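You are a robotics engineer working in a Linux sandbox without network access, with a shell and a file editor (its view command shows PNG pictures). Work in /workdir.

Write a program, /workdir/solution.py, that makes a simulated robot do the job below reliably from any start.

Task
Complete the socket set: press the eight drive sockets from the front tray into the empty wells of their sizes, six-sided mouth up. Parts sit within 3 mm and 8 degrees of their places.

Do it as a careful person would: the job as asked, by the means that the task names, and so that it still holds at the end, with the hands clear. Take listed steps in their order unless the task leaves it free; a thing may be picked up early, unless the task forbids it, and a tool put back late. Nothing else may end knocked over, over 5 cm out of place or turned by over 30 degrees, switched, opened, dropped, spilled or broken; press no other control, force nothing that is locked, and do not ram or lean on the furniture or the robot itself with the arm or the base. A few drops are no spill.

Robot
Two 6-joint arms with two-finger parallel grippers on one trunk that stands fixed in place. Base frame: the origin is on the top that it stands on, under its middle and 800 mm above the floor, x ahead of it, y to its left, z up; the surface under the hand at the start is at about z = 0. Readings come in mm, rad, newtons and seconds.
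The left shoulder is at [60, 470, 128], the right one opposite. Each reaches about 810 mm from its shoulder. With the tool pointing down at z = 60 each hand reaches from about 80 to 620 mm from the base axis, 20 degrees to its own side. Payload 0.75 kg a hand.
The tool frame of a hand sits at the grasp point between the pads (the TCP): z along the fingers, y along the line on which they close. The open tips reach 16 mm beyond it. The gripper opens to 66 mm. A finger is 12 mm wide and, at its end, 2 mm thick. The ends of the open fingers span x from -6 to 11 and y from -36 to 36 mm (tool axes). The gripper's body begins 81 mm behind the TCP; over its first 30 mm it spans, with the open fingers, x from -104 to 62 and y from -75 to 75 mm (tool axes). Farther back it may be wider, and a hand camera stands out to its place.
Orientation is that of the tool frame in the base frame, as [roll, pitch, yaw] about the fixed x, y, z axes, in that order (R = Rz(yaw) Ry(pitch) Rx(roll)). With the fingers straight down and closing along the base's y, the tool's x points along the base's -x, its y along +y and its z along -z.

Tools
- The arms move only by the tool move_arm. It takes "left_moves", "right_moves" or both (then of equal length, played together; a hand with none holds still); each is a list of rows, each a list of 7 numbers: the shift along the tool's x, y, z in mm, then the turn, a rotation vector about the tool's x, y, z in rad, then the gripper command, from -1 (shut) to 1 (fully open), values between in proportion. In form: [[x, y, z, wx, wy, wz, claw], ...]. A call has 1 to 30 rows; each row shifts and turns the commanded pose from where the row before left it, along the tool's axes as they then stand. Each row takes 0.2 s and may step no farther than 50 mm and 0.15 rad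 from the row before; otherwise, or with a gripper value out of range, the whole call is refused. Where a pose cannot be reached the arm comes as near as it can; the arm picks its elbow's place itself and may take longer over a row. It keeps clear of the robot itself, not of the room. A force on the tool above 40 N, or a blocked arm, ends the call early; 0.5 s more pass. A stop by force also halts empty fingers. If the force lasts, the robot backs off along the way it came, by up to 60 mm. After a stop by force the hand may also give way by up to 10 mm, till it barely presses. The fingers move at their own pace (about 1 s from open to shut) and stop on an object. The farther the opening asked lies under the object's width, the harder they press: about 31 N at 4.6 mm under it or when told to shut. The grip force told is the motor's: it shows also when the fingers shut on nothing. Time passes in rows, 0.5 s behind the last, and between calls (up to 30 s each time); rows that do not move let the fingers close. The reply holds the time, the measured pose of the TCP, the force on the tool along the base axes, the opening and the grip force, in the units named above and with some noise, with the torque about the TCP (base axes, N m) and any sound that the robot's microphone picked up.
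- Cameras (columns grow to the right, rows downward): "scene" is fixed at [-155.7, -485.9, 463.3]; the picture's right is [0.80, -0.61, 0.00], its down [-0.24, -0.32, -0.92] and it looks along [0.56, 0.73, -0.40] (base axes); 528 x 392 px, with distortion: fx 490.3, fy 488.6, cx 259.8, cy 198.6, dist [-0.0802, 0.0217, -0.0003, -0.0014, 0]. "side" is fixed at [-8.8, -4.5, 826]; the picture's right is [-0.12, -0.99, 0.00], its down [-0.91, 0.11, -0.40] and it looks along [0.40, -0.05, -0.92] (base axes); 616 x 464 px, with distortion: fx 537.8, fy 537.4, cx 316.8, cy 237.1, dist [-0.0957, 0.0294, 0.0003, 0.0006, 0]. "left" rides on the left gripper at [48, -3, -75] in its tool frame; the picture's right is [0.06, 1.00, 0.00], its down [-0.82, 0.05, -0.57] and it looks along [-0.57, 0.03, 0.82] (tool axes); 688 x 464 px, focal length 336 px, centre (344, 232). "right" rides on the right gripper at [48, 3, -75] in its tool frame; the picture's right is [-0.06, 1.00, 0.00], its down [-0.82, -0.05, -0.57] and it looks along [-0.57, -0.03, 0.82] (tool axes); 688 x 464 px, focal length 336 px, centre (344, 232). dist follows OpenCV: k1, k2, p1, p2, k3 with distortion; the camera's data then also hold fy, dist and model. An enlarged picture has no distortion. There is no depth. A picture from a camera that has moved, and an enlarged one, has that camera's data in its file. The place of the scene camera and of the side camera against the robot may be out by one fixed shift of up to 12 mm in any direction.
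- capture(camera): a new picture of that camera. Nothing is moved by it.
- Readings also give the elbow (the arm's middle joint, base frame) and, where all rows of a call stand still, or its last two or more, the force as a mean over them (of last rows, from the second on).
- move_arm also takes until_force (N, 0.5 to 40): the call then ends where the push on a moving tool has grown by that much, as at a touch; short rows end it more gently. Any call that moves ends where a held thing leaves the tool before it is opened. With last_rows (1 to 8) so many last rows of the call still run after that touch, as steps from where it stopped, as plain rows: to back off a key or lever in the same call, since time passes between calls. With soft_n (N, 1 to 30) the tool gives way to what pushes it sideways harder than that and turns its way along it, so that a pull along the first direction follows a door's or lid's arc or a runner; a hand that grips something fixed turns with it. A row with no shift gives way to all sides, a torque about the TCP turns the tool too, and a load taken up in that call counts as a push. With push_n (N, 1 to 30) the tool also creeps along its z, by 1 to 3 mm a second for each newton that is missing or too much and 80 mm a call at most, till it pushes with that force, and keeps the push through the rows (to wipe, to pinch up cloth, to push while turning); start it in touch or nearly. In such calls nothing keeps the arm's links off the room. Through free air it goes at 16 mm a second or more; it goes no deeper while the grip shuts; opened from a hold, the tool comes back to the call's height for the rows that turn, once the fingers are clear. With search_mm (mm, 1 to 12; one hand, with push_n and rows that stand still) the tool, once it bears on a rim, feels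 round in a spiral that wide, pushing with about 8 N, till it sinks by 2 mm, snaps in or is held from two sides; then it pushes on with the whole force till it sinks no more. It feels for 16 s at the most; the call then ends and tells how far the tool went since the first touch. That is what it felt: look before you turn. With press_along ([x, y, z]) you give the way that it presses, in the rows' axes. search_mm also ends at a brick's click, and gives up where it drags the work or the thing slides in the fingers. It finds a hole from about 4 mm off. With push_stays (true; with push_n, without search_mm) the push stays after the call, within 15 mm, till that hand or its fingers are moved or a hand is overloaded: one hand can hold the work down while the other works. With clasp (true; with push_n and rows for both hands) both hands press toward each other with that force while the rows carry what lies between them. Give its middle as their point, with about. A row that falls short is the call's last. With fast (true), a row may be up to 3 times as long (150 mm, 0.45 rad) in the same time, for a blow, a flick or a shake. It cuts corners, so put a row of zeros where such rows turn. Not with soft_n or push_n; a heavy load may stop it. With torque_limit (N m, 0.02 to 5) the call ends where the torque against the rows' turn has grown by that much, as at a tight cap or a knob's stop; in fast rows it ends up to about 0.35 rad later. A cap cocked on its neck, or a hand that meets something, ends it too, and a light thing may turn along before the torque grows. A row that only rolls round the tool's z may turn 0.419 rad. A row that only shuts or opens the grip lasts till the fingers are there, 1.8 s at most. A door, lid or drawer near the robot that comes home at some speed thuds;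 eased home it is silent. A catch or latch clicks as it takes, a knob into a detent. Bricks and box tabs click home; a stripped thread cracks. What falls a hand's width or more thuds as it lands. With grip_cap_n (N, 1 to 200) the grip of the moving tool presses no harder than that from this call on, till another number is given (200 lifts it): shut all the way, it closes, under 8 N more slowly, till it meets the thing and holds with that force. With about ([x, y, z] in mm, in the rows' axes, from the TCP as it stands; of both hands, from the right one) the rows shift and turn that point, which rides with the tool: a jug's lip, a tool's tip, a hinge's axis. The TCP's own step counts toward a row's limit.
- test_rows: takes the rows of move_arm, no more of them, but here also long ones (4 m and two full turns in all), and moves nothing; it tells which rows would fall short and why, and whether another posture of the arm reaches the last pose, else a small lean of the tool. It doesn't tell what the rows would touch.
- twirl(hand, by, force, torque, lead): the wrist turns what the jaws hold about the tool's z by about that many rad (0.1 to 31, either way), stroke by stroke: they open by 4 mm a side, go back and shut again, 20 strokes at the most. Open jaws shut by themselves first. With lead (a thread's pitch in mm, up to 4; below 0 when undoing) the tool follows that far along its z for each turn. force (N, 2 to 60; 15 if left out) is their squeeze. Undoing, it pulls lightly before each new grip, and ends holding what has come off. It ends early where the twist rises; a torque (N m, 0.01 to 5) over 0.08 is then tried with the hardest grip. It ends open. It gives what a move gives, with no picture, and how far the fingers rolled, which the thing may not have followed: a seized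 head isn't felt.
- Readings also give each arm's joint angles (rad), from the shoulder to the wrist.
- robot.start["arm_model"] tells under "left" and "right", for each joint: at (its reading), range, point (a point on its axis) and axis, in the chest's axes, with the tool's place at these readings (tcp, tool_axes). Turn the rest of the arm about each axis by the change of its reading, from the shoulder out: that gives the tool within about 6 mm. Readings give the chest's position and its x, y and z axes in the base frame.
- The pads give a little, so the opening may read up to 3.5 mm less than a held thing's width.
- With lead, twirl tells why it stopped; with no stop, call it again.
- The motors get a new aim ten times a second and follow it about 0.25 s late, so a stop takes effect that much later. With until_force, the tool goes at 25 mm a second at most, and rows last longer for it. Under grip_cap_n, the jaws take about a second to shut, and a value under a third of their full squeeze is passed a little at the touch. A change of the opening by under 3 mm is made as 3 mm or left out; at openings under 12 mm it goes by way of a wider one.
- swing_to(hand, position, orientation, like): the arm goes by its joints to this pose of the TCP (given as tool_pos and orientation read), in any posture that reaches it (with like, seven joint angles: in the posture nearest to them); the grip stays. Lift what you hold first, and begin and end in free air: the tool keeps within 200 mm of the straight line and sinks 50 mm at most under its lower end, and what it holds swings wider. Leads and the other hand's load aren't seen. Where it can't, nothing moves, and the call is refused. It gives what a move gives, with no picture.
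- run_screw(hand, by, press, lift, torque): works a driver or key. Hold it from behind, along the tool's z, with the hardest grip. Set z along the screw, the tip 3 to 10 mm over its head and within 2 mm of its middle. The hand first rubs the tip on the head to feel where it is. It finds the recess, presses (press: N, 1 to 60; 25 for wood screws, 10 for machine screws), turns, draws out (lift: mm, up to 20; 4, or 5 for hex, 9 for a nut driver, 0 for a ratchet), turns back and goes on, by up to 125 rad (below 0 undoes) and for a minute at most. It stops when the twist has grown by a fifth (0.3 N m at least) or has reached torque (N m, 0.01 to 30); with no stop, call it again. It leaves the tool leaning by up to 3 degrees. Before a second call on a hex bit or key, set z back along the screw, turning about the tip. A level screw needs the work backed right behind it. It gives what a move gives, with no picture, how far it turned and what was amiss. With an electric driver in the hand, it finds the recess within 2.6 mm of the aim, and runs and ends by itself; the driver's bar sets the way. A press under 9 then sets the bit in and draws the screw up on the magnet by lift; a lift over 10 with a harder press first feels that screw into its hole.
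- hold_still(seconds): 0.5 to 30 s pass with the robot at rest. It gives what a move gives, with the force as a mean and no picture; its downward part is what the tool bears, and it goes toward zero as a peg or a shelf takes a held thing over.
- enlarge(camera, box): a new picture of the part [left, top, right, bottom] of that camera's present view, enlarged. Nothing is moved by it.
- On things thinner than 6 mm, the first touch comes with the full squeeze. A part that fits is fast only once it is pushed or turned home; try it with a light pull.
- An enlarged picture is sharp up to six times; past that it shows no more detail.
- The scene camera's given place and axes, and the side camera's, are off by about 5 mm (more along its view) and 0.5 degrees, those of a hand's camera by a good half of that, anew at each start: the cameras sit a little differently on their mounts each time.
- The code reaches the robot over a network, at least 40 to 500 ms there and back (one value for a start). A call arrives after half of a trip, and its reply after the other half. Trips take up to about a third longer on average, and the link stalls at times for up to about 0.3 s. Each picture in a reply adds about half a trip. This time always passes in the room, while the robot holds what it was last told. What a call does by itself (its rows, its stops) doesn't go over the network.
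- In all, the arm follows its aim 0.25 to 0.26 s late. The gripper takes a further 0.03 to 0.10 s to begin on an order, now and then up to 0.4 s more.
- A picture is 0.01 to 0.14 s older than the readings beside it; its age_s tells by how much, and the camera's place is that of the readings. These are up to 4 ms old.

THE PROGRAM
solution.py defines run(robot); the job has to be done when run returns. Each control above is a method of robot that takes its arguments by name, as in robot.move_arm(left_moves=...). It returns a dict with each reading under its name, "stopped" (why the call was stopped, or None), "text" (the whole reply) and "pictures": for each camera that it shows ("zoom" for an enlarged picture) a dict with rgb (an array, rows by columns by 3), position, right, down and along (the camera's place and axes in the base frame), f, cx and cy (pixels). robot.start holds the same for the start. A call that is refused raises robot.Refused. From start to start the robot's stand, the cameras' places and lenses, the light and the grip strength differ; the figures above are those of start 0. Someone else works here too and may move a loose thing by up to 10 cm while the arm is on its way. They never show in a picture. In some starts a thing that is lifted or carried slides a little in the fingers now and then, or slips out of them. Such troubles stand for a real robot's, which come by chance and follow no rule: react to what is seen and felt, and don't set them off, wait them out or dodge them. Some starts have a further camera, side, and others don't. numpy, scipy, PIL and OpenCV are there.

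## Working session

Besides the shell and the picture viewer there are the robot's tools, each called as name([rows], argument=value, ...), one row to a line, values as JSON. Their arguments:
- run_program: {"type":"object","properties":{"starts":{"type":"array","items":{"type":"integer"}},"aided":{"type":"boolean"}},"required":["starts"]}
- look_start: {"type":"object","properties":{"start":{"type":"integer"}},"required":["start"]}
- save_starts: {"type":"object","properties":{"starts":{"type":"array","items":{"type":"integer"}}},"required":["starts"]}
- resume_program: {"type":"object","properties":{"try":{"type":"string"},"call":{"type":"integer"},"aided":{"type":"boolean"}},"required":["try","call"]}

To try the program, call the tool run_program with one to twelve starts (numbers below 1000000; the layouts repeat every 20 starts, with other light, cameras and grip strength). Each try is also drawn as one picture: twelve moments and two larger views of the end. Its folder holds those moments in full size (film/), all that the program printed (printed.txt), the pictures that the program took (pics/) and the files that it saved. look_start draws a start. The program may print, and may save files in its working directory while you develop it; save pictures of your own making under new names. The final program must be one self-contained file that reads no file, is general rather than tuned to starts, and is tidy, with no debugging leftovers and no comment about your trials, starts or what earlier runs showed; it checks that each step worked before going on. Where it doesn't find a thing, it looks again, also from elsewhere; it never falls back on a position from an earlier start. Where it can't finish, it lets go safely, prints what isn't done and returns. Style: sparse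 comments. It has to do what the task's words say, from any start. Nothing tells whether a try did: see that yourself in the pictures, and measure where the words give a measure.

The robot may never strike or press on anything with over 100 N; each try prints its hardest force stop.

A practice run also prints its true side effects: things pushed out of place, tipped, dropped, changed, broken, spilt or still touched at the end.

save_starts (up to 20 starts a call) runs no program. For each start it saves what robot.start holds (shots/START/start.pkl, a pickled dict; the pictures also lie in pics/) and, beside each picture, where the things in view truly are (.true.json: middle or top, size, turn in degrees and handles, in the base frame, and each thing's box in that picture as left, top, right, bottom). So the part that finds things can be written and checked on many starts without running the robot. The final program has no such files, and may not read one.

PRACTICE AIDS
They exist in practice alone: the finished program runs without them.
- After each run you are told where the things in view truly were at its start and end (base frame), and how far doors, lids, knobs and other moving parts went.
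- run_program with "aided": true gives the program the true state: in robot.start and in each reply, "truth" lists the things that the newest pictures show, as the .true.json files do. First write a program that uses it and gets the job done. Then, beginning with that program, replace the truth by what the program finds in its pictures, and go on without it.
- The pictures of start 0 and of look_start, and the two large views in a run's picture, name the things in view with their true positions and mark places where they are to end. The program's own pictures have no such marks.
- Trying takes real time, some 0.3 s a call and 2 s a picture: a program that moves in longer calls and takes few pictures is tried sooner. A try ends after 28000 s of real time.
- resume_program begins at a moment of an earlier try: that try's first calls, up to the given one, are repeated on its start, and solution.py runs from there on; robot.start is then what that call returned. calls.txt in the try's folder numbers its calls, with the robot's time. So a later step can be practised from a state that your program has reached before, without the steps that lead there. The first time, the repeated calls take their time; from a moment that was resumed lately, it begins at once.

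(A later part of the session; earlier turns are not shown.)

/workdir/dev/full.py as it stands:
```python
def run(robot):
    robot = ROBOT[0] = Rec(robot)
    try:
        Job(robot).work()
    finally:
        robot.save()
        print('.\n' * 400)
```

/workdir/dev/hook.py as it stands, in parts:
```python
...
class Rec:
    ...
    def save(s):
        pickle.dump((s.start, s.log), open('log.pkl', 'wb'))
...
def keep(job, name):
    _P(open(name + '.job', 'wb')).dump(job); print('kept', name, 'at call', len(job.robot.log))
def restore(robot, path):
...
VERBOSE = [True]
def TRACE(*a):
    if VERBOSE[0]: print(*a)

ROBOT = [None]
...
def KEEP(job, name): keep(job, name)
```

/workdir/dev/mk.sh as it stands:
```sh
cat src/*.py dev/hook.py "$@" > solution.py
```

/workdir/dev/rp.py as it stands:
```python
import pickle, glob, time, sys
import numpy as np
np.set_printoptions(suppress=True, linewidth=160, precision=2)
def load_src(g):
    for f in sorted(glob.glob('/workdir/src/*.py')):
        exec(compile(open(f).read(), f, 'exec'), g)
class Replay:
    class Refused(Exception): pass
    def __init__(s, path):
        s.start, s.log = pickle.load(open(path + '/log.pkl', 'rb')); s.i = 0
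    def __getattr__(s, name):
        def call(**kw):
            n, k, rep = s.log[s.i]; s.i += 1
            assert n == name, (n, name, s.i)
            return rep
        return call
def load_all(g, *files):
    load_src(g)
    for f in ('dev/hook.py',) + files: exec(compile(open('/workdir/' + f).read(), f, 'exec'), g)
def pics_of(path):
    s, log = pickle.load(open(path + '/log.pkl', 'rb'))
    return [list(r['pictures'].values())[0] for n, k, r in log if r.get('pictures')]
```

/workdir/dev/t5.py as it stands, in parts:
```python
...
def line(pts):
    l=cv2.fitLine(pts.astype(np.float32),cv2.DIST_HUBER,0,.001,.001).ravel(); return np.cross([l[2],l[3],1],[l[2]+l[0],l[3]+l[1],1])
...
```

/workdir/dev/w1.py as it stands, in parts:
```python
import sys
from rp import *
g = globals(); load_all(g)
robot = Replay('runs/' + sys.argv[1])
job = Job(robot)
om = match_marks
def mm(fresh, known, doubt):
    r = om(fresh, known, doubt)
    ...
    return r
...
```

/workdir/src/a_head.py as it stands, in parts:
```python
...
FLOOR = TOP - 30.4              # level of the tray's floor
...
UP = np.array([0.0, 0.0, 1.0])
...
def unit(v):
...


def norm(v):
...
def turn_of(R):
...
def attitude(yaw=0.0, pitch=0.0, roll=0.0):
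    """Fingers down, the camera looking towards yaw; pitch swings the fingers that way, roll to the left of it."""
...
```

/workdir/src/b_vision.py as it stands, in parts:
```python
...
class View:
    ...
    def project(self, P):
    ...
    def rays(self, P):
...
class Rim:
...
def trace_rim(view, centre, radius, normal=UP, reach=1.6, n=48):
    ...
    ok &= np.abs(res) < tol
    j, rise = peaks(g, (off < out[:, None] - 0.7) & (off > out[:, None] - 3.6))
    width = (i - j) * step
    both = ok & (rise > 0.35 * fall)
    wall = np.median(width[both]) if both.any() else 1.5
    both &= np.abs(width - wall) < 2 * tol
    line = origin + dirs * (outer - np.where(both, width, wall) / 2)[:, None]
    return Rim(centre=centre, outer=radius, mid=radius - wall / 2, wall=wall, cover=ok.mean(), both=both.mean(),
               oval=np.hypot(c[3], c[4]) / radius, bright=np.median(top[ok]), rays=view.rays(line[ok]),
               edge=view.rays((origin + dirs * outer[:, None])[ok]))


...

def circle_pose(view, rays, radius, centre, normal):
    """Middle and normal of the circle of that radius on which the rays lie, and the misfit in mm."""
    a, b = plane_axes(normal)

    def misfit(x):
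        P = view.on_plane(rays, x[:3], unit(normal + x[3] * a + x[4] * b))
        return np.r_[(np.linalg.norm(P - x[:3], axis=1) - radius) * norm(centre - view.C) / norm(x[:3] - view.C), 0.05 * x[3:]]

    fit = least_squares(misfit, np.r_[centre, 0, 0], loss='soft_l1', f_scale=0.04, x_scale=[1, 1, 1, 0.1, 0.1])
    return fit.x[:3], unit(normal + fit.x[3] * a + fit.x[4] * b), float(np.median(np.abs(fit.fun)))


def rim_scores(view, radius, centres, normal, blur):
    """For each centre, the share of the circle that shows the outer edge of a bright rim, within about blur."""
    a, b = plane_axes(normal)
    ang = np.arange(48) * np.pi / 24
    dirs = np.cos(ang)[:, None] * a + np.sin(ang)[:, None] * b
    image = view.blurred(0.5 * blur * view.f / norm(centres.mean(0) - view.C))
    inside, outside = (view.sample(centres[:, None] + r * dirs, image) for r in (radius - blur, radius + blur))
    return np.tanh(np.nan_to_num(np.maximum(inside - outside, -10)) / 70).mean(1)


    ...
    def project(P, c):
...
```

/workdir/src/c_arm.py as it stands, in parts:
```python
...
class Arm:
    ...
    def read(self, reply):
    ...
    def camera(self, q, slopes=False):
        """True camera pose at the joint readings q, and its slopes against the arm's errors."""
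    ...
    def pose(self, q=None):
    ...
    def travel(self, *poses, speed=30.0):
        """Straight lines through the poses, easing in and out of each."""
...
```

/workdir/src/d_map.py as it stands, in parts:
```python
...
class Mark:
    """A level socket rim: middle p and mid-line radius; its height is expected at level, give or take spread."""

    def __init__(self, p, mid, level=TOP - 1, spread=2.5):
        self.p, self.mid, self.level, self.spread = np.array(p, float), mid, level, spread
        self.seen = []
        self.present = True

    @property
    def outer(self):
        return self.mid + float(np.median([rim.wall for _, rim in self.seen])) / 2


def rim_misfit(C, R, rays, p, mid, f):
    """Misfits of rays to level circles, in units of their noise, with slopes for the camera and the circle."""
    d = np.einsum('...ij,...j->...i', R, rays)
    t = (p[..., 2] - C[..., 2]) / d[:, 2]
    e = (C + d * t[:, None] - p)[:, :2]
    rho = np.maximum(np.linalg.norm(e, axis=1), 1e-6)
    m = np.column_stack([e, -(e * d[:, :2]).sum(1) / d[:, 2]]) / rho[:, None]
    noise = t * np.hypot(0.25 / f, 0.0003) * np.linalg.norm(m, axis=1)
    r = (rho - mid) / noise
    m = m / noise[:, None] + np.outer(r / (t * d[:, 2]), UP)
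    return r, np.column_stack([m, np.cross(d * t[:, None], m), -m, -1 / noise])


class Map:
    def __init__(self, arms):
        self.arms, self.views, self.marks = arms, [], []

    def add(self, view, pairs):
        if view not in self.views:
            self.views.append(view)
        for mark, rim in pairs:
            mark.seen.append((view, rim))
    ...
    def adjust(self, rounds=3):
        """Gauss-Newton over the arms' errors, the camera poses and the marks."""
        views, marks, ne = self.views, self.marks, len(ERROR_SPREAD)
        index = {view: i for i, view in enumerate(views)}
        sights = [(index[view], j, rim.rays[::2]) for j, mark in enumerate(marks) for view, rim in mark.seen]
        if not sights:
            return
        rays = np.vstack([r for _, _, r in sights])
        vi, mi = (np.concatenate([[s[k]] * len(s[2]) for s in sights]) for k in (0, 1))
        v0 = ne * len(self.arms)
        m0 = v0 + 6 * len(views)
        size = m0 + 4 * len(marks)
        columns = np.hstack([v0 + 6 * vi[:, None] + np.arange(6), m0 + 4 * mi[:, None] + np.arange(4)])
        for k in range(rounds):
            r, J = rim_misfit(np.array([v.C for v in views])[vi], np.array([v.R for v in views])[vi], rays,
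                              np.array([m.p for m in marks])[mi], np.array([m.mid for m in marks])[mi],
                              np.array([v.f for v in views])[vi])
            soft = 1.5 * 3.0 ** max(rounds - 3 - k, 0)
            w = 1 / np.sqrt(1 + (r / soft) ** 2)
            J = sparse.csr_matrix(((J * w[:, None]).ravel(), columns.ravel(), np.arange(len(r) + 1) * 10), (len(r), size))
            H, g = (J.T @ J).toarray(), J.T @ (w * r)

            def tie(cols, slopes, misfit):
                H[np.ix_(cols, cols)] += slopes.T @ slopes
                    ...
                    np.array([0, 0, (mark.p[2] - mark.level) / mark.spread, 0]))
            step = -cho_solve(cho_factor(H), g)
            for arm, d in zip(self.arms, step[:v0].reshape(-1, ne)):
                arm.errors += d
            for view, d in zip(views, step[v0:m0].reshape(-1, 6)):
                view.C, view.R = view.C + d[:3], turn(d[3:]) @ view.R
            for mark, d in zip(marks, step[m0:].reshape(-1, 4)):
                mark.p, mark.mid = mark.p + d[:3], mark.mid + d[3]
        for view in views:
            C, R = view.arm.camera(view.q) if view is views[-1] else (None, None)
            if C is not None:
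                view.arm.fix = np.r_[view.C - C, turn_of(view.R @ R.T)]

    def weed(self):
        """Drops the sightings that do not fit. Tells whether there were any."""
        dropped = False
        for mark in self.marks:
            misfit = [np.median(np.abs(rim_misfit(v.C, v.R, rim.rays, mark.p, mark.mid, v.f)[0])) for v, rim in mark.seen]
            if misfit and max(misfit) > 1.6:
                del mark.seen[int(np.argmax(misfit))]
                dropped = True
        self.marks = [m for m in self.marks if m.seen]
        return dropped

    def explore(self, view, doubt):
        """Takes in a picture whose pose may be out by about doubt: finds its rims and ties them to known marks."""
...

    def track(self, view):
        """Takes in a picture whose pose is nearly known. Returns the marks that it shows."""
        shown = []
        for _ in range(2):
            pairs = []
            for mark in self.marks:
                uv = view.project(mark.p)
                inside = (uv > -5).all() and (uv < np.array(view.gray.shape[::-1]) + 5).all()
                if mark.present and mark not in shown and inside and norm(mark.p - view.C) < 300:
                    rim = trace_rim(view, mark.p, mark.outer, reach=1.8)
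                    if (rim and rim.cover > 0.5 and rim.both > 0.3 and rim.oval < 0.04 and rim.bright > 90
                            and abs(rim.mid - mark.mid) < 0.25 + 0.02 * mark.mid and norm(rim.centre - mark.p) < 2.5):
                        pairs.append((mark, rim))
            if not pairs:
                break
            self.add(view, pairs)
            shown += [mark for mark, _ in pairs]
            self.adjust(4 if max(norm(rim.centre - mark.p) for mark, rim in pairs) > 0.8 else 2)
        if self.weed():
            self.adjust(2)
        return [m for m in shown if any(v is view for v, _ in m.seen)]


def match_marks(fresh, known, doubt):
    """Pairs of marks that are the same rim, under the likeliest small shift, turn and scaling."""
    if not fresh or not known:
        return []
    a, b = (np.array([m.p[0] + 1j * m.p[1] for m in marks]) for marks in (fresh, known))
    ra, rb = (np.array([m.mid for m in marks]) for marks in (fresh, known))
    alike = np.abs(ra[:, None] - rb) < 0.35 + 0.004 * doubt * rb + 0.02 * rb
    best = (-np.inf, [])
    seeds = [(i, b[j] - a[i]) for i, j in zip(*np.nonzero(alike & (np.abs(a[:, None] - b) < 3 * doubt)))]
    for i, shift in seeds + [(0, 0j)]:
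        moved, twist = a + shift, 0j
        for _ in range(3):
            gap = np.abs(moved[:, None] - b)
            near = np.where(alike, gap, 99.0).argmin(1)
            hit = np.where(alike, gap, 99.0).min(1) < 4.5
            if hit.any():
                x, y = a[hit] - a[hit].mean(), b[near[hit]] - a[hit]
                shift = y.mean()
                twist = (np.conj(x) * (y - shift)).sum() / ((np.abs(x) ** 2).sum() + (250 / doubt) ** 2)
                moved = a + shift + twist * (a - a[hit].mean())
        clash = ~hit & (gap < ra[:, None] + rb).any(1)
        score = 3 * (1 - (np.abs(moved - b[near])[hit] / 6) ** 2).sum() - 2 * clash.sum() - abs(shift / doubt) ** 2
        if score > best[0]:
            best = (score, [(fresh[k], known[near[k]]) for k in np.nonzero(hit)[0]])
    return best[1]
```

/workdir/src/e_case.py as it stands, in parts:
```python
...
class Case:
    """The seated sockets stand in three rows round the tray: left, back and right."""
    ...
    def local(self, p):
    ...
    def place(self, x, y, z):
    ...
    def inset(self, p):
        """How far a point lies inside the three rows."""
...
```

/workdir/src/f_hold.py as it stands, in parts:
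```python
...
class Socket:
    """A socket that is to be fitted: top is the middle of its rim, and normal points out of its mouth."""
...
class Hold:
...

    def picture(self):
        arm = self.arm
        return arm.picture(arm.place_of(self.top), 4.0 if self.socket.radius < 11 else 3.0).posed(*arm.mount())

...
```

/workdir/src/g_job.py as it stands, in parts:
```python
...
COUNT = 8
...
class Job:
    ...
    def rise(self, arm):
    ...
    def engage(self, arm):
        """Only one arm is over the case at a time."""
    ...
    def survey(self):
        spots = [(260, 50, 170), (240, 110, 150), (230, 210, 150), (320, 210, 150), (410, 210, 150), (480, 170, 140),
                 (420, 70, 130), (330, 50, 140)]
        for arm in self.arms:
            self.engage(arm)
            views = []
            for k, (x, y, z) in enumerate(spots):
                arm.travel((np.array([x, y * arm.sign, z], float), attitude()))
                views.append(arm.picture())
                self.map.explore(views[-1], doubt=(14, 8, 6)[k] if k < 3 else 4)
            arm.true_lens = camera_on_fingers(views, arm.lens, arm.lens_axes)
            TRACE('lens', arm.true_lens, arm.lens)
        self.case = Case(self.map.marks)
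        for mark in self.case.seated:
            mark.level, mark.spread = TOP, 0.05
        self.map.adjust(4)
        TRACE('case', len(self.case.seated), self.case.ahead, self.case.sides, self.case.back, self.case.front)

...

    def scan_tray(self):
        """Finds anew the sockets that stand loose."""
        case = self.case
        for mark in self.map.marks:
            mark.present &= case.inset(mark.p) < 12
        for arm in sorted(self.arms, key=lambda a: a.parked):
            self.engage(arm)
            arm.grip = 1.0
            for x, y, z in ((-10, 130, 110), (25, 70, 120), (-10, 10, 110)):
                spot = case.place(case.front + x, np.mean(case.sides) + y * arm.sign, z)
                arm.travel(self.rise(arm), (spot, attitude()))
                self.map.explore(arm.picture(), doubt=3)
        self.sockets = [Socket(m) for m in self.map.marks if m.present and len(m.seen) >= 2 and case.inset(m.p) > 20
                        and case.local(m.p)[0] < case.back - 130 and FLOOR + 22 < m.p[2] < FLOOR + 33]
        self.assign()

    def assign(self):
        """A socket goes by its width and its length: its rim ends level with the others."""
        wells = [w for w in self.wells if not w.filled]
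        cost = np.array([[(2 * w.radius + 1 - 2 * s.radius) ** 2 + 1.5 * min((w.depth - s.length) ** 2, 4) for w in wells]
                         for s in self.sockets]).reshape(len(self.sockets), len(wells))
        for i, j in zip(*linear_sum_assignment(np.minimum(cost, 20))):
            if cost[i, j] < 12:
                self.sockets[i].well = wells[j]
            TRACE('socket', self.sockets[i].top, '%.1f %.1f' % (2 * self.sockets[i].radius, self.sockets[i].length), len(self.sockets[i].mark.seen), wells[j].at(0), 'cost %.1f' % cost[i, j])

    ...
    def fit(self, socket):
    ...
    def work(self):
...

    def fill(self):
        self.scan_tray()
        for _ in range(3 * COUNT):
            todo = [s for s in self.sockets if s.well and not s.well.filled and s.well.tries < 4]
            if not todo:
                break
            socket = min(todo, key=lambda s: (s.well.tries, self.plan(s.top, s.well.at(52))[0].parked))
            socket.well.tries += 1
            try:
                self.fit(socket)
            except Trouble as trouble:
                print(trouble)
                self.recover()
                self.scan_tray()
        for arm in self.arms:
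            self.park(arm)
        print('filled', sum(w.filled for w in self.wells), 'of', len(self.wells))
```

View /workdir/v/a.png

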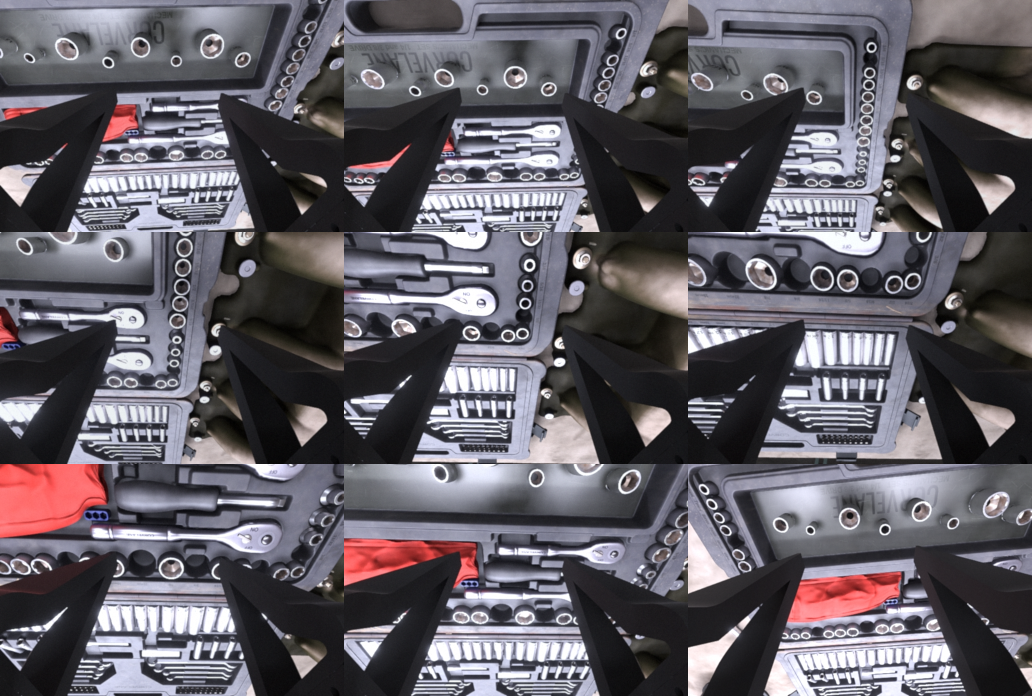

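```bash
cd /workdir && python - <<'EOF'
import re
p='src/d_map.py'; s=open(p).read()
old=s[s.index('def rim_misfit'):s.index('class Map')]
new='''def rim_misfit(C, R, rays, middles, p, mid, f):
    """Misfits of rays to level circles, in units of their noise, with slopes for the camera and the circle."""
    d, dm = (np.einsum('...ij,...j->...i', R, r) for r in (rays, middles))
    t = (p[..., 2] - C[..., 2]) / d[:, 2]
    spoke = unit(d[:, :2] / -d[:, 2:] - dm[..., :2] / -dm[..., 2:])
    m = np.column_stack([spoke, -(spoke * d[:, :2]).sum(1) / d[:, 2]])
    noise = t * np.hypot(0.25 / f, 0.0003) * np.linalg.norm(m, axis=1)
    r = (((C + d * t[:, None] - p)[:, :2] * spoke).sum(1) - mid) / noise
    m = m / noise[:, None] + np.outer(r / (t * d[:, 2]), UP)
    return r, np.column_stack([m, np.cross(d * t[:, None], m), -m, -1 / noise])


'''
s=s.replace(old,new)
s=s.replace("sights = [(index[view], j, rim.rays[::2]) for j, mark in enumerate(marks) for view, rim in mark.seen]",
"sights = [(index[view], j, rim.middle, rim.rays[::2]) for j, mark in enumerate(marks) for view, rim in mark.seen]")
s=s.replace("""        rays = np.vstack([r for _, _, r in sights])
        vi, mi = (np.concatenate([[s[k]] * len(s[2]) for s in sights]) for k in (0, 1))
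""","""        rays = np.vstack([s[3] for s in sights])
        vi, mi, middles = (np.concatenate([[s[k]] * len(s[3]) for s in sights]) for k in range(3))
""")
s=s.replace("np.array([v.R for v in views])[vi], rays,\n","np.array([v.R for v in views])[vi], rays, middles,\n")
s=s.replace("rim_misfit(v.C, v.R, rim.rays, mark.p,","rim_misfit(v.C, v.R, rim.rays, rim.middle, mark.p,")
open(p,'w').write(s)
p='src/b_vision.py'; s=open(p).read()
s=s.replace("""rays=view.rays(line[ok]),
               edge=view.rays((origin + dirs * outer[:, None])[ok]))""","""rays=view.rays(line[ok]),
               middle=view.rays(centre))""")
s=s.replace(s[s.index('def circle_pose'):s.index('def rim_scores')],'')
open(p,'w').write(s)
p='src/f_hold.py'; s=open(p).read()
s=s.replace('''    def picture(self):
        arm = self.arm''','''    def tilt(self):
        return np.arccos(-(self.arm.pose()[1] @ self.axis)[2])

    def picture(self):
        arm = self.arm''')
open(p,'w').write(s)
EOF
grep -n "\.edge\|least_squares" src/*.py
sed -i "s/^    print('    matched'.*//" dev/w1.py
python dev/w1.py 022_start2 | cut -c1-300 | tail -78; python dev/w1.py 022_start1 | cut -c1-300 | grep -v unmatched
```

```text
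src/a_head.py:14:from scipy.optimize import least_squares, linear_sum_assignment
view 4 fresh 15 known 19 matched 8 shift [ 0.16  0.84 -0.66]
    unmatched [((469, 129, 37), 24.4), ((469, 155, 37), 22.6), ((470, 203, 37), 18.9), ((465, 221, 37), 17.0), ((425, 221, 37), 14.3), ((406, 222, 37), 13.3), ((475, 278, 37), 11.4)]
view 5 fresh 8 known 26 matched 6 shift [-0.48  0.97  0.03]
    unmatched [((472, 73, 37), 29.8), ((379, 279, 37), 10.0)]
view 6 fresh 5 known 28 matched 5 shift [-0.25  0.51  0.08]
    unmatched []
view 7 fresh 8 known 28 matched 6 shift [0.37 0.63 0.15]
    unmatched [((479, -97, 37), 21.2), ((478, -73, 37), 22.5)]
view 8 fresh 10 known 30 matched 8 shift [ 0.81  0.35 -0.69]
    unmatched [((471, 5, 37), 25.9), ((472, -22, 37), 24.8)]
lens [ 55.86  -0.95 -79.78] [ 48.12  -2.52 -74.42]
view 9 fresh 13 known 32 matched 6 shift [20.01  5.61  0.11]
    unmatched [((257, -146, 37), 18.4), ((292, -214, 37), 16.4), ((259, -216, 37), 13.7), ((244, -216, 37), 12.5), ((229, -217, 37), 11.9), ((214, -217, 37), 10.7), ((387, 0, 37), 10.4)]
view 10 fresh 11 known 39 matched 10 shift [ 0.21  0.04 -0.34]
    unmatched [((354, -218, 37), 20.8)]
view 11 fresh 13 known 40 matched 10 shift [-0.22 -0.82  0.25]
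    unmatched [((332, -216, 37), 19.0), ((313, -216, 37), 17.6), ((394, -215, 37), 12.7)]
view 12 fresh 11 known 43 matched 5 shift [-0.53 -0.17  0.63]
    unmatched [((462, -126, 37), 20.5), ((462, -169, 37), 18.2), ((462, -190, 37), 16.9), ((458, -210, 37), 15.7), ((435, -216, 37), 14.6), ((413, -216, 37), 13.3)]
view 13 fresh 9 known 49 matched 9 shift [0.03 0.01 0.14]
    unmatched []
view 14 fresh 7 known 49 matched 7 shift [-0.38 -0.49  0.55]
    unmatched []
view 15 fresh 10 known 49 matched 10 shift [0.25 0.53 0.71]
    unmatched []
view 16 fresh 9 known 49 matched 9 shift [ 0.2  -0.08  0.56]
    unmatched []
lens [ 49.54   3.73 -73.04] [ 48.07   1.69 -75.65]
case 35 [ 1.   -0.01] [np.float64(-213.37136835516372), np.float64(222.9375803768352)] 458.08933602131526 210.54263392663262
[ 212.5 -215.1   38. ] 10.6 rrr True
[ 227.5 -215.1   38. ] 11.8 rrr True
[ 242.5 -215.1   38. ] 12.4 rrr True
[ 257.5 -215.1   38. ] 13.6 rrr True
[ 258.4 -147.    34.7] 18.3 rrr False
[258.4 -61.2  37.8] 25.4 llrrr False
[ 268.7 -112.7   32.9] 12.2 lrrr False
[ 290.5 -215.    38. ] 16.1 rrr True
[ 308.5 -215.    38. ] 17.3 rr True
[ 327.5 -215.    38. ] 18.3 rrr True
[ 348.4 -214.9   38. ] 20.0 rrrr True
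[ 388.4 -214.9   38. ] 12.4 rrrrr True
[ 410.4 -214.9   38. ] 12.8 rrr True
[ 432.3 -214.8   38. ] 14.0 rrr True
[276.3 -18.3  34.9] 14.6 llrrr False
[ 455.2 -208.7   38. ] 15.2 rrrr True
[ 459.1 -188.8   38. ] 16.4 rrrr True
[ 459.1 -168.8   38. ] 17.6 rrr True
[ 459.8 -125.4   38. ] 20.1 rrrr True
[ 458.9 -103.7   38. ] 21.0 lrrrr True
[458.8 -80.4  38. ] 22.1 lrrrr True
[456.6 -26.1  38. ] 24.6 lrrrr True
[401.   -2.8  28.9] 10.3 rr False
[399.7  -2.   30.6] 10.6 ll False
[456.7   1.   38. ] 26.0 lr True
[455.9  68.1  38. ] 29.4 llllr True
[457.2 127.4  38. ] 24.3 lll True
[458.1 152.8  38. ] 22.3 lll True
[459.9 200.1  38. ] 18.5 llll True
[455.8 218.4  38. ] 16.6 llll True
[468.5 275.   37. ] 11.4 l False
[415.8 219.2  38. ] 13.7 lll True
[396.  220.2  38. ] 12.6 lll True
[375.5 220.8  38. ] 12.0 lllll True
[348.8 220.   38. ] 20.2 llll True
[368.2 276.   37. ] 10.0 l False
[359.1 276.   37. ] 11.1 l False
[327.2 221.7  38. ] 18.8 llll True
[277.2  67.4  32.9] 14.6 lllllrr False
[308.4 222.5  38. ] 17.9 lll True
[289.4 222.   38. ] 16.9 llll True
[277.3 153.2  34.7] 19.9 lllll False
[271.9 222.1  38. ] 15.9 llll True
[259.3 110.3  37.8] 28.7 lllr False
[258.3  24.6  37.9] 23.0 lllrr False
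[255.5 222.1  38. ] 14.4 lll True
[254.1 280.2  37. ] 10.5 l False
[240.5 222.1  38. ] 13.3 lll True
[212.5 222.2  38. ] 10.7 ll True
view 1 fresh 13 known 0 matched 0 shift None
view 2 fresh 14 known 13 matched 9 shift [ 1.29  3.79 -0.  ]
view 3 fresh 13 known 18 matched 11 shift [-0.41 -1.46  0.91]
view 4 fresh 10 known 20 matched 6 shift [-0.79 -0.53  0.98]
view 5 fresh 7 known 24 matched 5 shift [0.21 0.44 0.31]
view 6 fresh 5 known 26 matched 2 shift [ 0.06 -0.16  0.33]
view 7 fresh 6 known 29 matched 5 shift [-0.2  -1.05  0.54]
view 8 fresh 8 known 30 matched 8 shift [-0.52 -0.73  0.85]
lens [ 43.48  -2.8  -74.98] [ 48.29  -3.14 -74.95]
view 9 fresh 8 known 30 matched 6 shift [-10.77   8.71  -0.75]
view 10 fresh 14 known 32 matched 8 shift [-1.49  0.06 -0.39]
view 11 fresh 13 known 38 matched 11 shift [-0.22 -1.17  0.01]
view 12 fresh 14 known 40 matched 5 shift [ 0.92 -0.23  0.39]
view 13 fresh 10 known 49 matched 8 shift [ 0.65 -0.12  0.  ]
view 14 fresh 9 known 51 matched 9 shift [0.74 0.12 0.15]
view 15 fresh 7 known 51 matched 7 shift [ 0.1  -0.15  0.54]
view 16 fresh 5 known 51 matched 5 shift [0.14 0.19 0.08]
lens [ 54.32   3.32 -81.06] [ 47.02   2.1  -75.72]
case 35 [ 1. -0.] [np.float64(-267.78982702623773), np.float64(169.2425345641488)] 463.2218189812081 215.07805741536248
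[ 213.7 -270.1   38. ] 10.2 rr True
[ 228.8 -270.    38. ] 11.4 rr True
[ 243.8 -270.    38. ] 12.0 rr True
[ 259.8 -115.9   37.7] 25.1 lrrr False
[ 259.8 -201.9   34.7] 18.1 rrr False
[ 258.9 -270.    38. ] 13.2 rr True
[ 270.1 -167.5   32.8] 11.9 rrr False
[ 291.9 -270.    38. ] 15.7 rrr True
[ 309.9 -270.    38. ] 17.3 rrr True
[ 329. -270.   38.] 18.2 rr True
[ 349.9 -270.    38. ] 19.7 rr True
[ 390. -270.   38.] 11.9 rr True
[277.8 -72.8  34.7] 14.1 lrrrrr False
[ 412.1 -270.    38. ] 12.7 rr True
[ 434.1 -269.9   38. ] 13.8 rrr True
[ 457.1 -263.9   38. ] 15.0 rrrr True
[ 461.1 -243.9   38. ] 16.2 rrrr True
[ 461.1 -223.9   38. ] 17.3 rrrr True
[ 461.9 -180.3   38. ] 19.7 rrr True
[ 461.  -158.5   38. ] 20.8 rrr True
[ 460.9 -135.2   38. ] 22.2 rrr True
[458.7 -80.7  38. ] 24.2 rrrr True
[403.5 -57.3  28.2] 10.2 lr False
[458.9 -53.5  38. ] 25.3 rrrr True
[458.   13.8  38. ] 29.1 llr True
[459.4  73.3  38. ] 23.4 lllr True
[460.3  98.8  38. ] 21.6 lllr True
[578.  213.5  37. ] 18.8 l False
[572.8 217.6  37. ] 19.0 l False
[462.1 146.1  38. ] 18.1 llll True
[458.1 164.5  38. ] 16.1 lll True
[471.6 224.   37. ] 10.5 l False
[417.8 165.3  38. ] 13.3 lll True
[397.9 166.3  38. ] 12.4 llll True
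[377.5 166.9  38. ] 11.7 lllll True
[350.6 166.2  38. ] 19.8 llll True
[370.8 225.   37. ] 9.7 l False
[361.5 219.2  37. ] 10.0 l False
[361.8 225.   37. ] 10.8 l False
[328.8 167.9  38. ] 18.4 llll True
[278.8  13.2  32.7] 14.3 llrr False
[310.1 168.6  38. ] 17.4 llll True
[291.  168.2  38. ] 16.4 lllll True
[278.9  99.2  34.6] 19.5 llr False
[273.5 168.2  38. ] 15.4 lll True
[259.7 229.8  27.3] 10.3 ll False
[260.8  56.3  37.8] 28.4 lllrr False
[257.  168.2  38. ] 13.8 lll True
[242.  168.3  38. ] 12.8 lll True
[259.8 -29.8  37.6] 22.7 llrrr False
[214.  168.3  38. ] 10.4 lll True
```

```bash
cd /workdir && python - <<'EOF'
p='src/a_head.py'; s=open(p).read()
s=s.replace('from scipy.optimize import least_squares, linear_sum_assignment','from scipy.optimize import linear_sum_assignment')
open(p,'w').write(s)

p='src/d_map.py'; s=open(p).read()
old=s[s.index('    def track(self, view):'):s.index('def match_marks')]
new='''    def retrace(self, view):
        """Looks for the known marks that a picture should show. Returns how far off each was found."""
        misses = []
        for mark in self.marks:
            uv = view.project(mark.p)
            inside = (uv > -5).all() and (uv < np.array(view.gray.shape[::-1]) + 5).all()
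            if mark.present and inside and norm(mark.p - view.C) < 300 and not mark.shows_in(view):
                rim = trace_rim(view, mark.p, mark.outer, reach=1.8)
                if (rim and rim.cover > 0.5 and rim.both > 0.3 and rim.oval < 0.04 and rim.bright > 90
                        and abs(rim.mid - mark.mid) < 0.25 + 0.02 * mark.mid and norm(rim.centre - mark.p) < 2.5):
                    self.add(view, [(mark, rim)])
                    misses.append(norm(rim.centre - mark.p))
        return misses

    def track(self, view):
        """Takes in a picture whose pose is nearly known. Returns the marks that it shows."""
        for _ in range(2):
            misses = self.retrace(view)
            if not misses:
                break
            self.adjust(4 if max(misses) > 0.8 else 2)
        if self.weed():
            self.adjust(2)
        return [m for m in self.marks if m.shows_in(view)]


'''
s=s.replace(old,new)
s=s.replace('''    @property
    def outer(self):''','''    def shows_in(self, view):
        return any(v is view for v, _ in self.seen)

    @property
    def outer(self):''')
s=s.replace('''        for view in views:
            C, R = view.arm.camera(view.q) if view is views[-1] else (None, None)
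            if C is not None:
                view.arm.fix = np.r_[view.C - C, turn_of(view.R @ R.T)]
''','''        last = views[-1]
        C, R = last.arm.camera(last.q)
        last.arm.fix = np.r_[last.C - C, turn_of(last.R @ R.T)]
''')
open(p,'w').write(s)

p='src/g_job.py'; s=open(p).read()
s=s.replace('''        self.case = Case(self.map.marks)
        for mark in self.case.seated:''','''        for view in self.map.views:
            self.map.retrace(view)
        self.map.adjust(2)
        while self.map.weed():
            self.map.adjust(2)
        self.case = Case(self.map.marks)
        for mark in self.case.seated:''')
old=s[s.index('    def scan_tray(self):'):s.index('    def assign(self):')]
new='''    def scan_tray(self):
        """Finds anew the sockets that stand loose."""
        case = self.case
        for mark in self.map.marks:
            mark.present &= case.inset(mark.p) < 12
        views = []
        for arm in sorted(self.arms, key=lambda a: a.parked):
            self.engage(arm)
            arm.grip = 1.0
            for x, y, z in ((-10, 130, 110), (45, 90, 120), (-20, 30, 110), (45, 0, 120)):
                spot = case.place(case.front + x, np.mean(case.sides) + y * arm.sign, z)
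                arm.travel(self.rise(arm), (spot, attitude()))
                views.append(arm.picture())
                self.map.explore(views[-1], doubt=3)
        for view in views:
            self.map.retrace(view)
        self.map.adjust(2)
        self.assign()

'''
s=s.replace(old,new)
s=s.replace('''        wells = [w for w in self.wells if not w.filled]
        cost''','''        case, wells = self.case, [w for w in self.wells if not w.filled]
        self.sockets = [Socket(m) for m in self.map.marks if m.present and len(m.seen) >= 2 and case.inset(m.p) > 20
                        and case.local(m.p)[0] < case.back - 130 and FLOOR + 22 < m.p[2] < FLOOR + 33]
        cost''')
s=s.replace('''    def fill(self):
        self.scan_tray()
''','''    def fill(self):
        self.assign()
        if len(self.sockets) < COUNT:
            self.scan_tray()
''')
s=s.replace("                print(trouble)\n","                print(trouble)\n                TRACE('TROUBLE', trouble, 'call', len(self.robot.log))\n                KEEP(self, 'trouble%d' % len(self.robot.log))\n")
open(p,'w').write(s)

p='dev/hook.py'; s=open(p).read()
s=s.replace("; print('kept', name, 'at call', len(job.robot.log))","; TRACE('kept', name, 'at call', len(job.robot.log))")
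s=s.replace('''    if VERBOSE[0]: print(*a)
''','''    if TRACEFILE: print(*a, file=TRACEFILE[0], flush=True)
    elif VERBOSE[0]: print(*a)
TRACEFILE = []
''')
open(p,'w').write(s)
open('dev/full.py','w').write('''def run(robot):
    TRACEFILE.append(open('trace.txt', 'w'))
    robot = ROBOT[0] = Rec(robot)
    try:
        Job(robot).work()
    finally:
        robot.save()
''')
EOF
python dev/w1.py 022_start2 | tail -48 | awk '{printf "%s | ", $0} END {print ""}' | cut -c1-2200; sh dev/mk.sh dev/full.py; df -h /workdir | tail -1; du -sh runs
```

```text
[ 227.6 -215.2   38. ] 11.8 rrr True | [ 242.6 -215.2   38. ] 12.4 rrr True | [ 257.6 -215.1   38. ] 13.6 rrr True | [ 258.5 -147.1   34.7] 18.3 rrr False | [258.5 -61.2  37.7] 25.4 llrrr False | [ 268.8 -112.7   32.8] 12.2 lrrr False | [ 290.5 -215.1   38. ] 16.1 rrr True | [ 308.5 -215.1   38. ] 17.4 rrrr True | [ 327.5 -215.1   38. ] 18.3 rrr True | [ 348.5 -215.    38. ] 20.0 rrrr True | [ 388.4 -215.    38. ] 12.4 rrrrrr True | [ 410.4 -215.    38. ] 12.8 rrr True | [ 432.3 -214.9   38. ] 14.0 rrrr True | [276.4 -18.3  34.8] 14.6 llrrrl False | [ 455.3 -208.9   38. ] 15.2 rrrr True | [ 459.2 -188.9   38. ] 16.4 rrrr True | [ 459.2 -168.9   38. ] 17.6 rrr True | [ 460.  -125.6   38. ] 20.0 rrrrl True | [ 459.  -103.8   38. ] 21.0 lrrrr True | [459.  -80.6  38. ] 22.1 lrrrr True | [456.8 -26.2  38. ] 24.6 lrrrr True | [401.8  -2.6  28.2] 10.1 lllr False | [401.8  -2.6  28.1] 10.0 rrllr False | [456.9   1.   38. ] 25.8 lrllr True | [456.1  68.   38. ] 29.4 llllr True | [457.4 127.4  38. ] 24.3 lll True | [458.4 152.8  38. ] 22.3 lll True | [460.1 200.1  38. ] 18.5 llll True | [456.  218.4  38. ] 16.6 llll True | [468.7 275.   37. ] 11.4 l False | [415.9 219.2  38. ] 13.6 llll True | [396.2 220.2  38. ] 12.6 lll True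 | [375.7 220.8  38. ] 12.0 lllll True | [348.9 220.   38. ] 20.1 lllll True | [368.3 276.   37. ] 10.0 l False | [359.3 276.   37. ] 11.1 l False | [327.3 221.7  38. ] 18.8 llll True | [277.3  67.5  32.9] 14.6 lllllrr False | [308.5 222.5  38. ] 17.7 llll True | [289.6 222.1  38. ] 16.9 llll True | [277.4 153.2  34.7] 19.9 lllllr False | [272.1 222.1  38. ] 15.9 llll True | [259.4 110.4  37.8] 28.7 lllr False | [258.4  24.6  37.9] 23.0 lllrr False | [255.6 222.1  38. ] 14.4 lll True | [254.3 280.2  37. ] 10.5 l False | [240.6 222.2  38. ] 13.3 lll True | [212.6 222.2  38. ] 10.7 ll True | 
/dev/vda        252G  2.5G   79G   4% /
992M	runs
```

```bash
cd /workdir && python - <<'EOF'
p='src/d_map.py'; s=open(p).read()
s=s.replace('''        self.marks = [m for m in self.marks if m.seen]
        return dropped
''','''        kept = []
        for mark in sorted(self.marks, key=lambda m: -len(m.seen)):
            if mark.seen and not any(mark.present and m.present and norm(m.p - mark.p) < m.mid for m in kept):
                kept.append(mark)
        self.marks = kept
        return dropped
''')
s=s.replace('"""Drops the sightings that do not fit. Tells whether there were any."""','"""Drops double marks, and the sightings that do not fit. Tells whether there were any of those."""')
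open(p,'w').write(s)
EOF
python dev/w1.py 022_start2 | tail -52 | wc -l; sh dev/mk.sh dev/full.py
```

```text
52
```

run_program(starts=[1,2,3,4], aided=true)

```text
start 1: the program ran to its end; ended at 887 s after 524 calls; force stops 0; side effects: none; picture: runs/023_start1/film.png
truly, at the start (base frame, mm): three-eighths drive socket middle [261.0, 58.0, 23.0], turned -90.0 degrees; three-eighths drive socket middle [260.0, -114.0, 23.0], turned -90.0 degrees; three-eighths drive socket middle [260.0, -28.0, 23.0], turned 83.0 degrees; three-eighths drive socket middle [279.0, 101.0, 21.0], turned 83.0 degrees; three-eighths drive socket middle [260.0, -200.0, 21.0], turned 78.0 degrees; three-eighths drive socket middle [278.0, -71.0, 21.0], turned 87.0 degrees; quarter drive socket middle [279.0, 15.0, 20.0], turned 80.0 degrees; quarter drive socket middle [270.0, -166.0, 20.0], turned -9.0 degrees; three-eighths drive socket middle [390.0, -268.0, 25.0], turned 120.0 degrees; three-eighths drive socket middle [412.0, -268.0, 25.0], turned -112.0 degrees; quarter drive socket middle [350.0, -268.0, 26.0], turned 6.0 degrees; three-eighths drive socket middle [434.0, -268.0, 25.0], turned 141.0 degrees; quarter drive socket middle [329.0, -268.0, 26.0], turned -115.0 degrees; three-eighths drive socket middle [457.0, -262.0, 25.0], turned -101.0 degrees; quarter drive socket middle [310.0, -268.0, 26.0], turned 87.0 degrees; three-eighths drive socket middle [461.0, -242.0, 25.0], turned 43.0 degrees
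truly, at the end (base frame, mm): three-eighths drive socket middle [458.0, -20.0, 23.0], turned -71.0 degrees; three-eighths drive socket middle [459.0, 47.0, 23.0], turned -102.0 degrees; three-eighths drive socket middle [460.0, -106.0, 23.0], turned 102.0 degrees; three-eighths drive socket middle [461.0, 125.0, 25.0], turned 55.0 degrees; three-eighths drive socket middle [267.0, -188.0, 17.0], turned 53.0 degrees; three-eighths drive socket middle [438.0, 167.0, 25.0], turned 155.0 degrees; quarter drive socket middle [275.0, -268.0, 26.0], turned 1.0 degrees; quarter drive socket middle [228.0, 170.0, 26.0], turned 69.0 degrees; quarter drive socket middle [292.0, -268.0, 26.0], turned 153.0 degrees; quarter drive socket middle [259.0, -268.0, 26.0], turned -12.0 degrees; quarter drive socket middle [310.0, -268.0, 26.0], turned 87.0 degrees; quarter drive socket middle [244.0, -268.0, 26.0], turned 159.0 degrees; quarter drive socket middle [329.0, -268.0, 26.0], turned -115.0 degrees; quarter drive socket middle [229.0, -268.0, 26.0], turned -173.0 degrees; quarter drive socket middle [350.0, -268.0, 26.0], turned 6.0 degrees; quarter drive socket middle [214.0, -268.0, 26.0], turned -21.0 degrees
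truly, parts that move: small ratchet reversing lever turns from -24 (shut) to 24 (open) degrees: -24 at the start, -24 to -24 on the way, -24 at the end; small ratchet release button slides from 0 (shut) to 2 (open) mm: -0 at the start, -0 to -0 on the way, -0 at the end; large ratchet release button slides from 0 (shut) to 2 (open) mm: -0 at the start, -0 to -0 on the way, -0 at the end; large ratchet reversing lever turns from -24 (shut) to 24 (open) degrees: -24 at the start, -24 to -24 on the way, -24 at the end
a move was stopped: stopped in row 3 (left hand): the held thing left the tool; the commanded pose is now the measured one
a move was stopped: stopped in row 10 (right hand): the held thing left the tool; the commanded pose is now the measured one
the socket of 12 x 25 mm was put back for a new grasp
filled 7 of 8

start 2: the program ran to its end; ended at 954 s after 519 calls; force stops 0; side effects: none; picture: runs/023_start2/film.png
truly, at the start (base frame, mm): three-eighths drive socket middle [261.0, 108.0, 23.0], turned -90.0 degrees; three-eighths drive socket middle [260.0, -64.0, 23.0], turned -90.0 degrees; three-eighths drive socket middle [260.0, 22.0, 23.0], turned 83.0 degrees; three-eighths drive socket middle [279.0, 151.0, 21.0], turned 83.0 degrees; three-eighths drive socket middle [260.0, -150.0, 21.0], turned 78.0 degrees; three-eighths drive socket middle [278.0, -21.0, 21.0], turned 87.0 degrees; quarter drive socket middle [279.0, 65.0, 20.0], turned 80.0 degrees; quarter drive socket middle [270.0, -116.0, 20.0], turned -9.0 degrees; small ratchet reversing lever middle [351.0, 144.0, 36.0], turned to -24.0 degrees (shut -24.0, open 24.0); small ratchet release button middle [352.0, 163.0, 36.0], slid to -0.0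 (shut 0.0, open 2.0); small ratchet middle [352.0, 102.0, 30.0], turned -90.0 degrees; nylon pouch middle [383.0, -106.0, 28.0]; large ratchet reversing lever middle [419.0, 142.0, 36.0], turned to -24.0 degrees (shut -24.0, open 24.0); large ratchet release button middle [421.0, 166.0, 36.0], slid to -0.0 (shut 0.0, open 2.0); spinner handle middle [385.0, 93.0, 24.0], turned -102.0 degrees; large ratchet middle [420.0, 81.0, 28.0], turned -90.0 degrees
truly, at the end (base frame, mm): three-eighths drive socket middle [458.0, 29.0, 23.0], turned -121.0 degrees; three-eighths drive socket middle [256.0, -104.0, 21.0], turned 115.0 degrees; three-eighths drive socket middle [459.0, -56.0, 23.0], turned 102.0 degrees; three-eighths drive socket middle [462.0, 174.0, 25.0], turned 49.0 degrees; three-eighths drive socket middle [463.0, -152.0, 25.0], turned 100.0 degrees; three-eighths drive socket middle [438.0, 217.0, 25.0], turned 151.0 degrees; quarter drive socket middle [275.0, -218.0, 26.0], turned 9.0 degrees; quarter drive socket middle [229.0, 220.0, 26.0], turned 59.0 degrees; flange nut middle [260.0, 282.0, 23.0], turned -90.0 degrees; wide stud washer middle [260.0, 282.0, 19.0], turned -90.0 degrees; flange nut middle [371.0, 278.0, 23.0], turned -90.0 degrees; steel parts dish middle [270.0, -430.0, 21.0], turned -90.0 degrees; wide stud washer middle [371.0, 278.0, 19.0], turned -90.0 degrees; quarter drive socket middle [291.0, 220.0, 26.0], turned 88.0 degrees; quarter drive socket middle [274.0, 220.0, 26.0], turned 90.0 degrees; quarter drive socket middle [310.0, 220.0, 26.0], turned 89.0 degrees
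truly, parts that move: small ratchet reversing lever turns from -24 (shut) to 24 (open) degrees: -24 at the start, -24 to -24 on the way, -24 at the end; small ratchet release button slides from 0 (shut) to 2 (open) mm: -0 at the start, -0 to -0 on the way, -0 at the end; large ratchet reversing lever turns from -24 (shut) to 24 (open) degrees: -24 at the start, -24 to -24 on the way, -24 at the end; large ratchet release button slides from 0 (shut) to 2 (open) mm: -0 at the start, -0 to -0 on the way, -0 at the end
a move was stopped: stopped in row 6 (left hand): the held thing left the tool; the commanded pose is now the measured one
the socket of 28 x 30 mm was put back for a new grasp
the socket of 28 x 30 mm was put back for a new grasp
filled 7 of 8

start 3: the program ran to its end; ended at 1224 s after 685 calls; force stops 0; side effects: none; picture: runs/023_start3/film.png
truly, at the start (base frame, mm): three-eighths drive socket middle [311.0, 108.0, 23.0], turned -90.0 degrees; three-eighths drive socket middle [310.0, -64.0, 23.0], turned -90.0 degrees; three-eighths drive socket middle [310.0, 22.0, 23.0], turned 83.0 degrees; three-eighths drive socket middle [329.0, 151.0, 21.0], turned 83.0 degrees; three-eighths drive socket middle [310.0, -150.0, 21.0], turned 78.0 degrees; three-eighths drive socket middle [328.0, -21.0, 21.0], turned 87.0 degrees; quarter drive socket middle [329.0, 65.0, 20.0], turned 80.0 degrees; quarter drive socket middle [320.0, -116.0, 20.0], turned -9.0 degrees; small ratchet reversing lever middle [401.0, 144.0, 36.0], turned to -24.0 degrees (shut -24.0, open 24.0); small ratchet release button middle [402.0, 163.0, 36.0], slid to -0.0 (shut 0.0, open 2.0); small ratchet middle [402.0, 102.0, 30.0], turned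 -90.0 degrees; quarter drive socket middle [307.0, 220.0, 26.0], turned -105.0 degrees; quarter drive socket middle [324.0, 220.0, 26.0], turned 90.0 degrees; nylon pouch middle [433.0, -106.0, 28.0]; quarter drive socket middle [292.0, 220.0, 26.0], turned 36.0 degrees; quarter drive socket middle [341.0, 220.0, 26.0], turned 88.0 degrees
truly, at the end (base frame, mm): three-eighths drive socket middle [508.0, 30.0, 23.0], turned -76.0 degrees; three-eighths drive socket middle [509.0, 97.0, 23.0], turned -120.0 degrees; three-eighths drive socket middle [323.0, 4.0, 23.0], turned 88.0 degrees; three-eighths drive socket middle [512.0, 174.0, 25.0], turned 43.0 degrees; three-eighths drive socket middle [512.0, -151.0, 25.0], turned 120.0 degrees; three-eighths drive socket middle [488.0, 218.0, 25.0], turned 155.0 degrees; quarter drive socket middle [325.0, -218.0, 26.0], turned 11.0 degrees; quarter drive socket middle [279.0, 220.0, 26.0], turned 51.0 degrees; flange nut middle [310.0, 282.0, 23.0], turned -90.0 degrees; wide stud washer middle [310.0, 282.0, 19.0], turned -90.0 degrees; steel parts dish middle [320.0, -430.0, 21.0], turned -90.0 degrees; quarter drive socket middle [279.0, -218.0, 26.0], turned -173.0 degrees; quarter drive socket middle [294.0, -218.0, 26.0], turned 159.0 degrees; quarter drive socket middle [294.0, 220.0, 26.0], turned 35.0 degrees; quarter drive socket middle [308.0, -218.0, 26.0], turned -13.0 degrees; quarter drive socket middle [264.0, -218.0, 26.0], turned -21.0 degrees
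truly, parts that move: small ratchet reversing lever turns from -24 (shut) to 24 (open) degrees: -24 at the start, -24 to -24 on the way, -24 at the end; small ratchet release button slides from 0 (shut) to 2 (open) mm: -0 at the start, -0 to -0 on the way, -0 at the end; large ratchet release button slides from 0 (shut) to 2 (open) mm: -0 at the start, -0 to -0 on the way, -0 at the end; large ratchet reversing lever turns from -24 (shut) to 24 (open) degrees: -24 at the start, -24 to -24 on the way, -24 at the end
the socket of 22 x 30 mm was put back for a new grasp
the socket of 23 x 30 mm was put back for a new grasp
the socket of 22 x 30 mm was put back for a new grasp
the socket of 23 x 30 mm was put back for a new grasp
filled 7 of 8

start 4: the program ran to its end; ended at 847 s after 533 calls; force stops 0; side effects: none; picture: runs/023_start4/film.png
truly, at the start (base frame, mm): three-eighths drive socket middle [261.0, 58.0, 23.0], turned -90.0 degrees; three-eighths drive socket middle [260.0, -114.0, 23.0], turned -90.0 degrees; three-eighths drive socket middle [260.0, -28.0, 23.0], turned 83.0 degrees; three-eighths drive socket middle [279.0, 101.0, 21.0], turned 83.0 degrees; three-eighths drive socket middle [260.0, -200.0, 21.0], turned 78.0 degrees; three-eighths drive socket middle [278.0, -71.0, 21.0], turned 87.0 degrees; quarter drive socket middle [279.0, 15.0, 20.0], turned 80.0 degrees; quarter drive socket middle [270.0, -166.0, 20.0], turned -9.0 degrees; small ratchet reversing lever middle [351.0, 94.0, 36.0], turned to -24.0 degrees (shut -24.0, open 24.0); small ratchet release button middle [352.0, 113.0, 36.0], slid to -0.0 (shut 0.0, open 2.0); small ratchet middle [352.0, 52.0, 30.0], turned -90.0 degrees;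 large ratchet reversing lever middle [419.0, 92.0, 36.0], turned to -24.0 degrees (shut -24.0, open 24.0); large ratchet release button middle [421.0, 116.0, 36.0], slid to -0.0 (shut 0.0, open 2.0); quarter drive socket middle [351.0, 168.0, 26.0], turned 150.0 degrees; quarter drive socket middle [329.0, 170.0, 26.0], turned -42.0 degrees; quarter drive socket middle [310.0, 170.0, 26.0], turned 89.0 degrees
truly, at the end (base frame, mm): three-eighths drive socket middle [458.0, -20.0, 23.0], turned -64.0 degrees; three-eighths drive socket middle [459.0, 47.0, 23.0], turned -110.0 degrees; three-eighths drive socket middle [460.0, -106.0, 23.0], turned 107.0 degrees; three-eighths drive socket middle [462.0, 124.0, 25.0], turned 52.0 degrees; three-eighths drive socket middle [463.0, -201.0, 25.0], turned 120.0 degrees; three-eighths drive socket middle [437.0, 167.0, 25.0], turned 149.0 degrees; quarter drive socket middle [275.0, -269.0, 26.0], turned 13.0 degrees; quarter drive socket middle [228.0, 170.0, 26.0], turned 70.0 degrees; quarter drive socket middle [259.0, -268.0, 26.0], turned -12.0 degrees; quarter drive socket middle [292.0, -268.0, 26.0], turned 153.0 degrees; quarter drive socket middle [244.0, -268.0, 26.0], turned 159.0 degrees; quarter drive socket middle [310.0, -268.0, 26.0], turned 87.0 degrees; quarter drive socket middle [229.0, -268.0, 26.0], turned -173.0 degrees; quarter drive socket middle [329.0, -268.0, 26.0], turned -115.0 degrees; quarter drive socket middle [214.0, -268.0, 26.0], turned -21.0 degrees; quarter drive socket middle [350.0, -268.0, 26.0], turned 6.0 degrees
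truly, parts that move: small ratchet reversing lever turns from -24 (shut) to 24 (open) degrees: -24 at the start, -24 to -24 on the way, -24 at the end; small ratchet release button slides from 0 (shut) to 2 (open) mm: -0 at the start, -0 to -0 on the way, -0 at the end; large ratchet reversing lever turns from -24 (shut) to 24 (open) degrees: -24 at the start, -24 to -24 on the way, -24 at the end; large ratchet release button slides from 0 (shut) to 2 (open) mm: -0 at the start, -0 to -0 on the way, -0 at the end
the socket of 11 x 25 mm was put back for a new grasp
the socket of 11 x 25 mm was put back for a new grasp
filled 8 of 8
```

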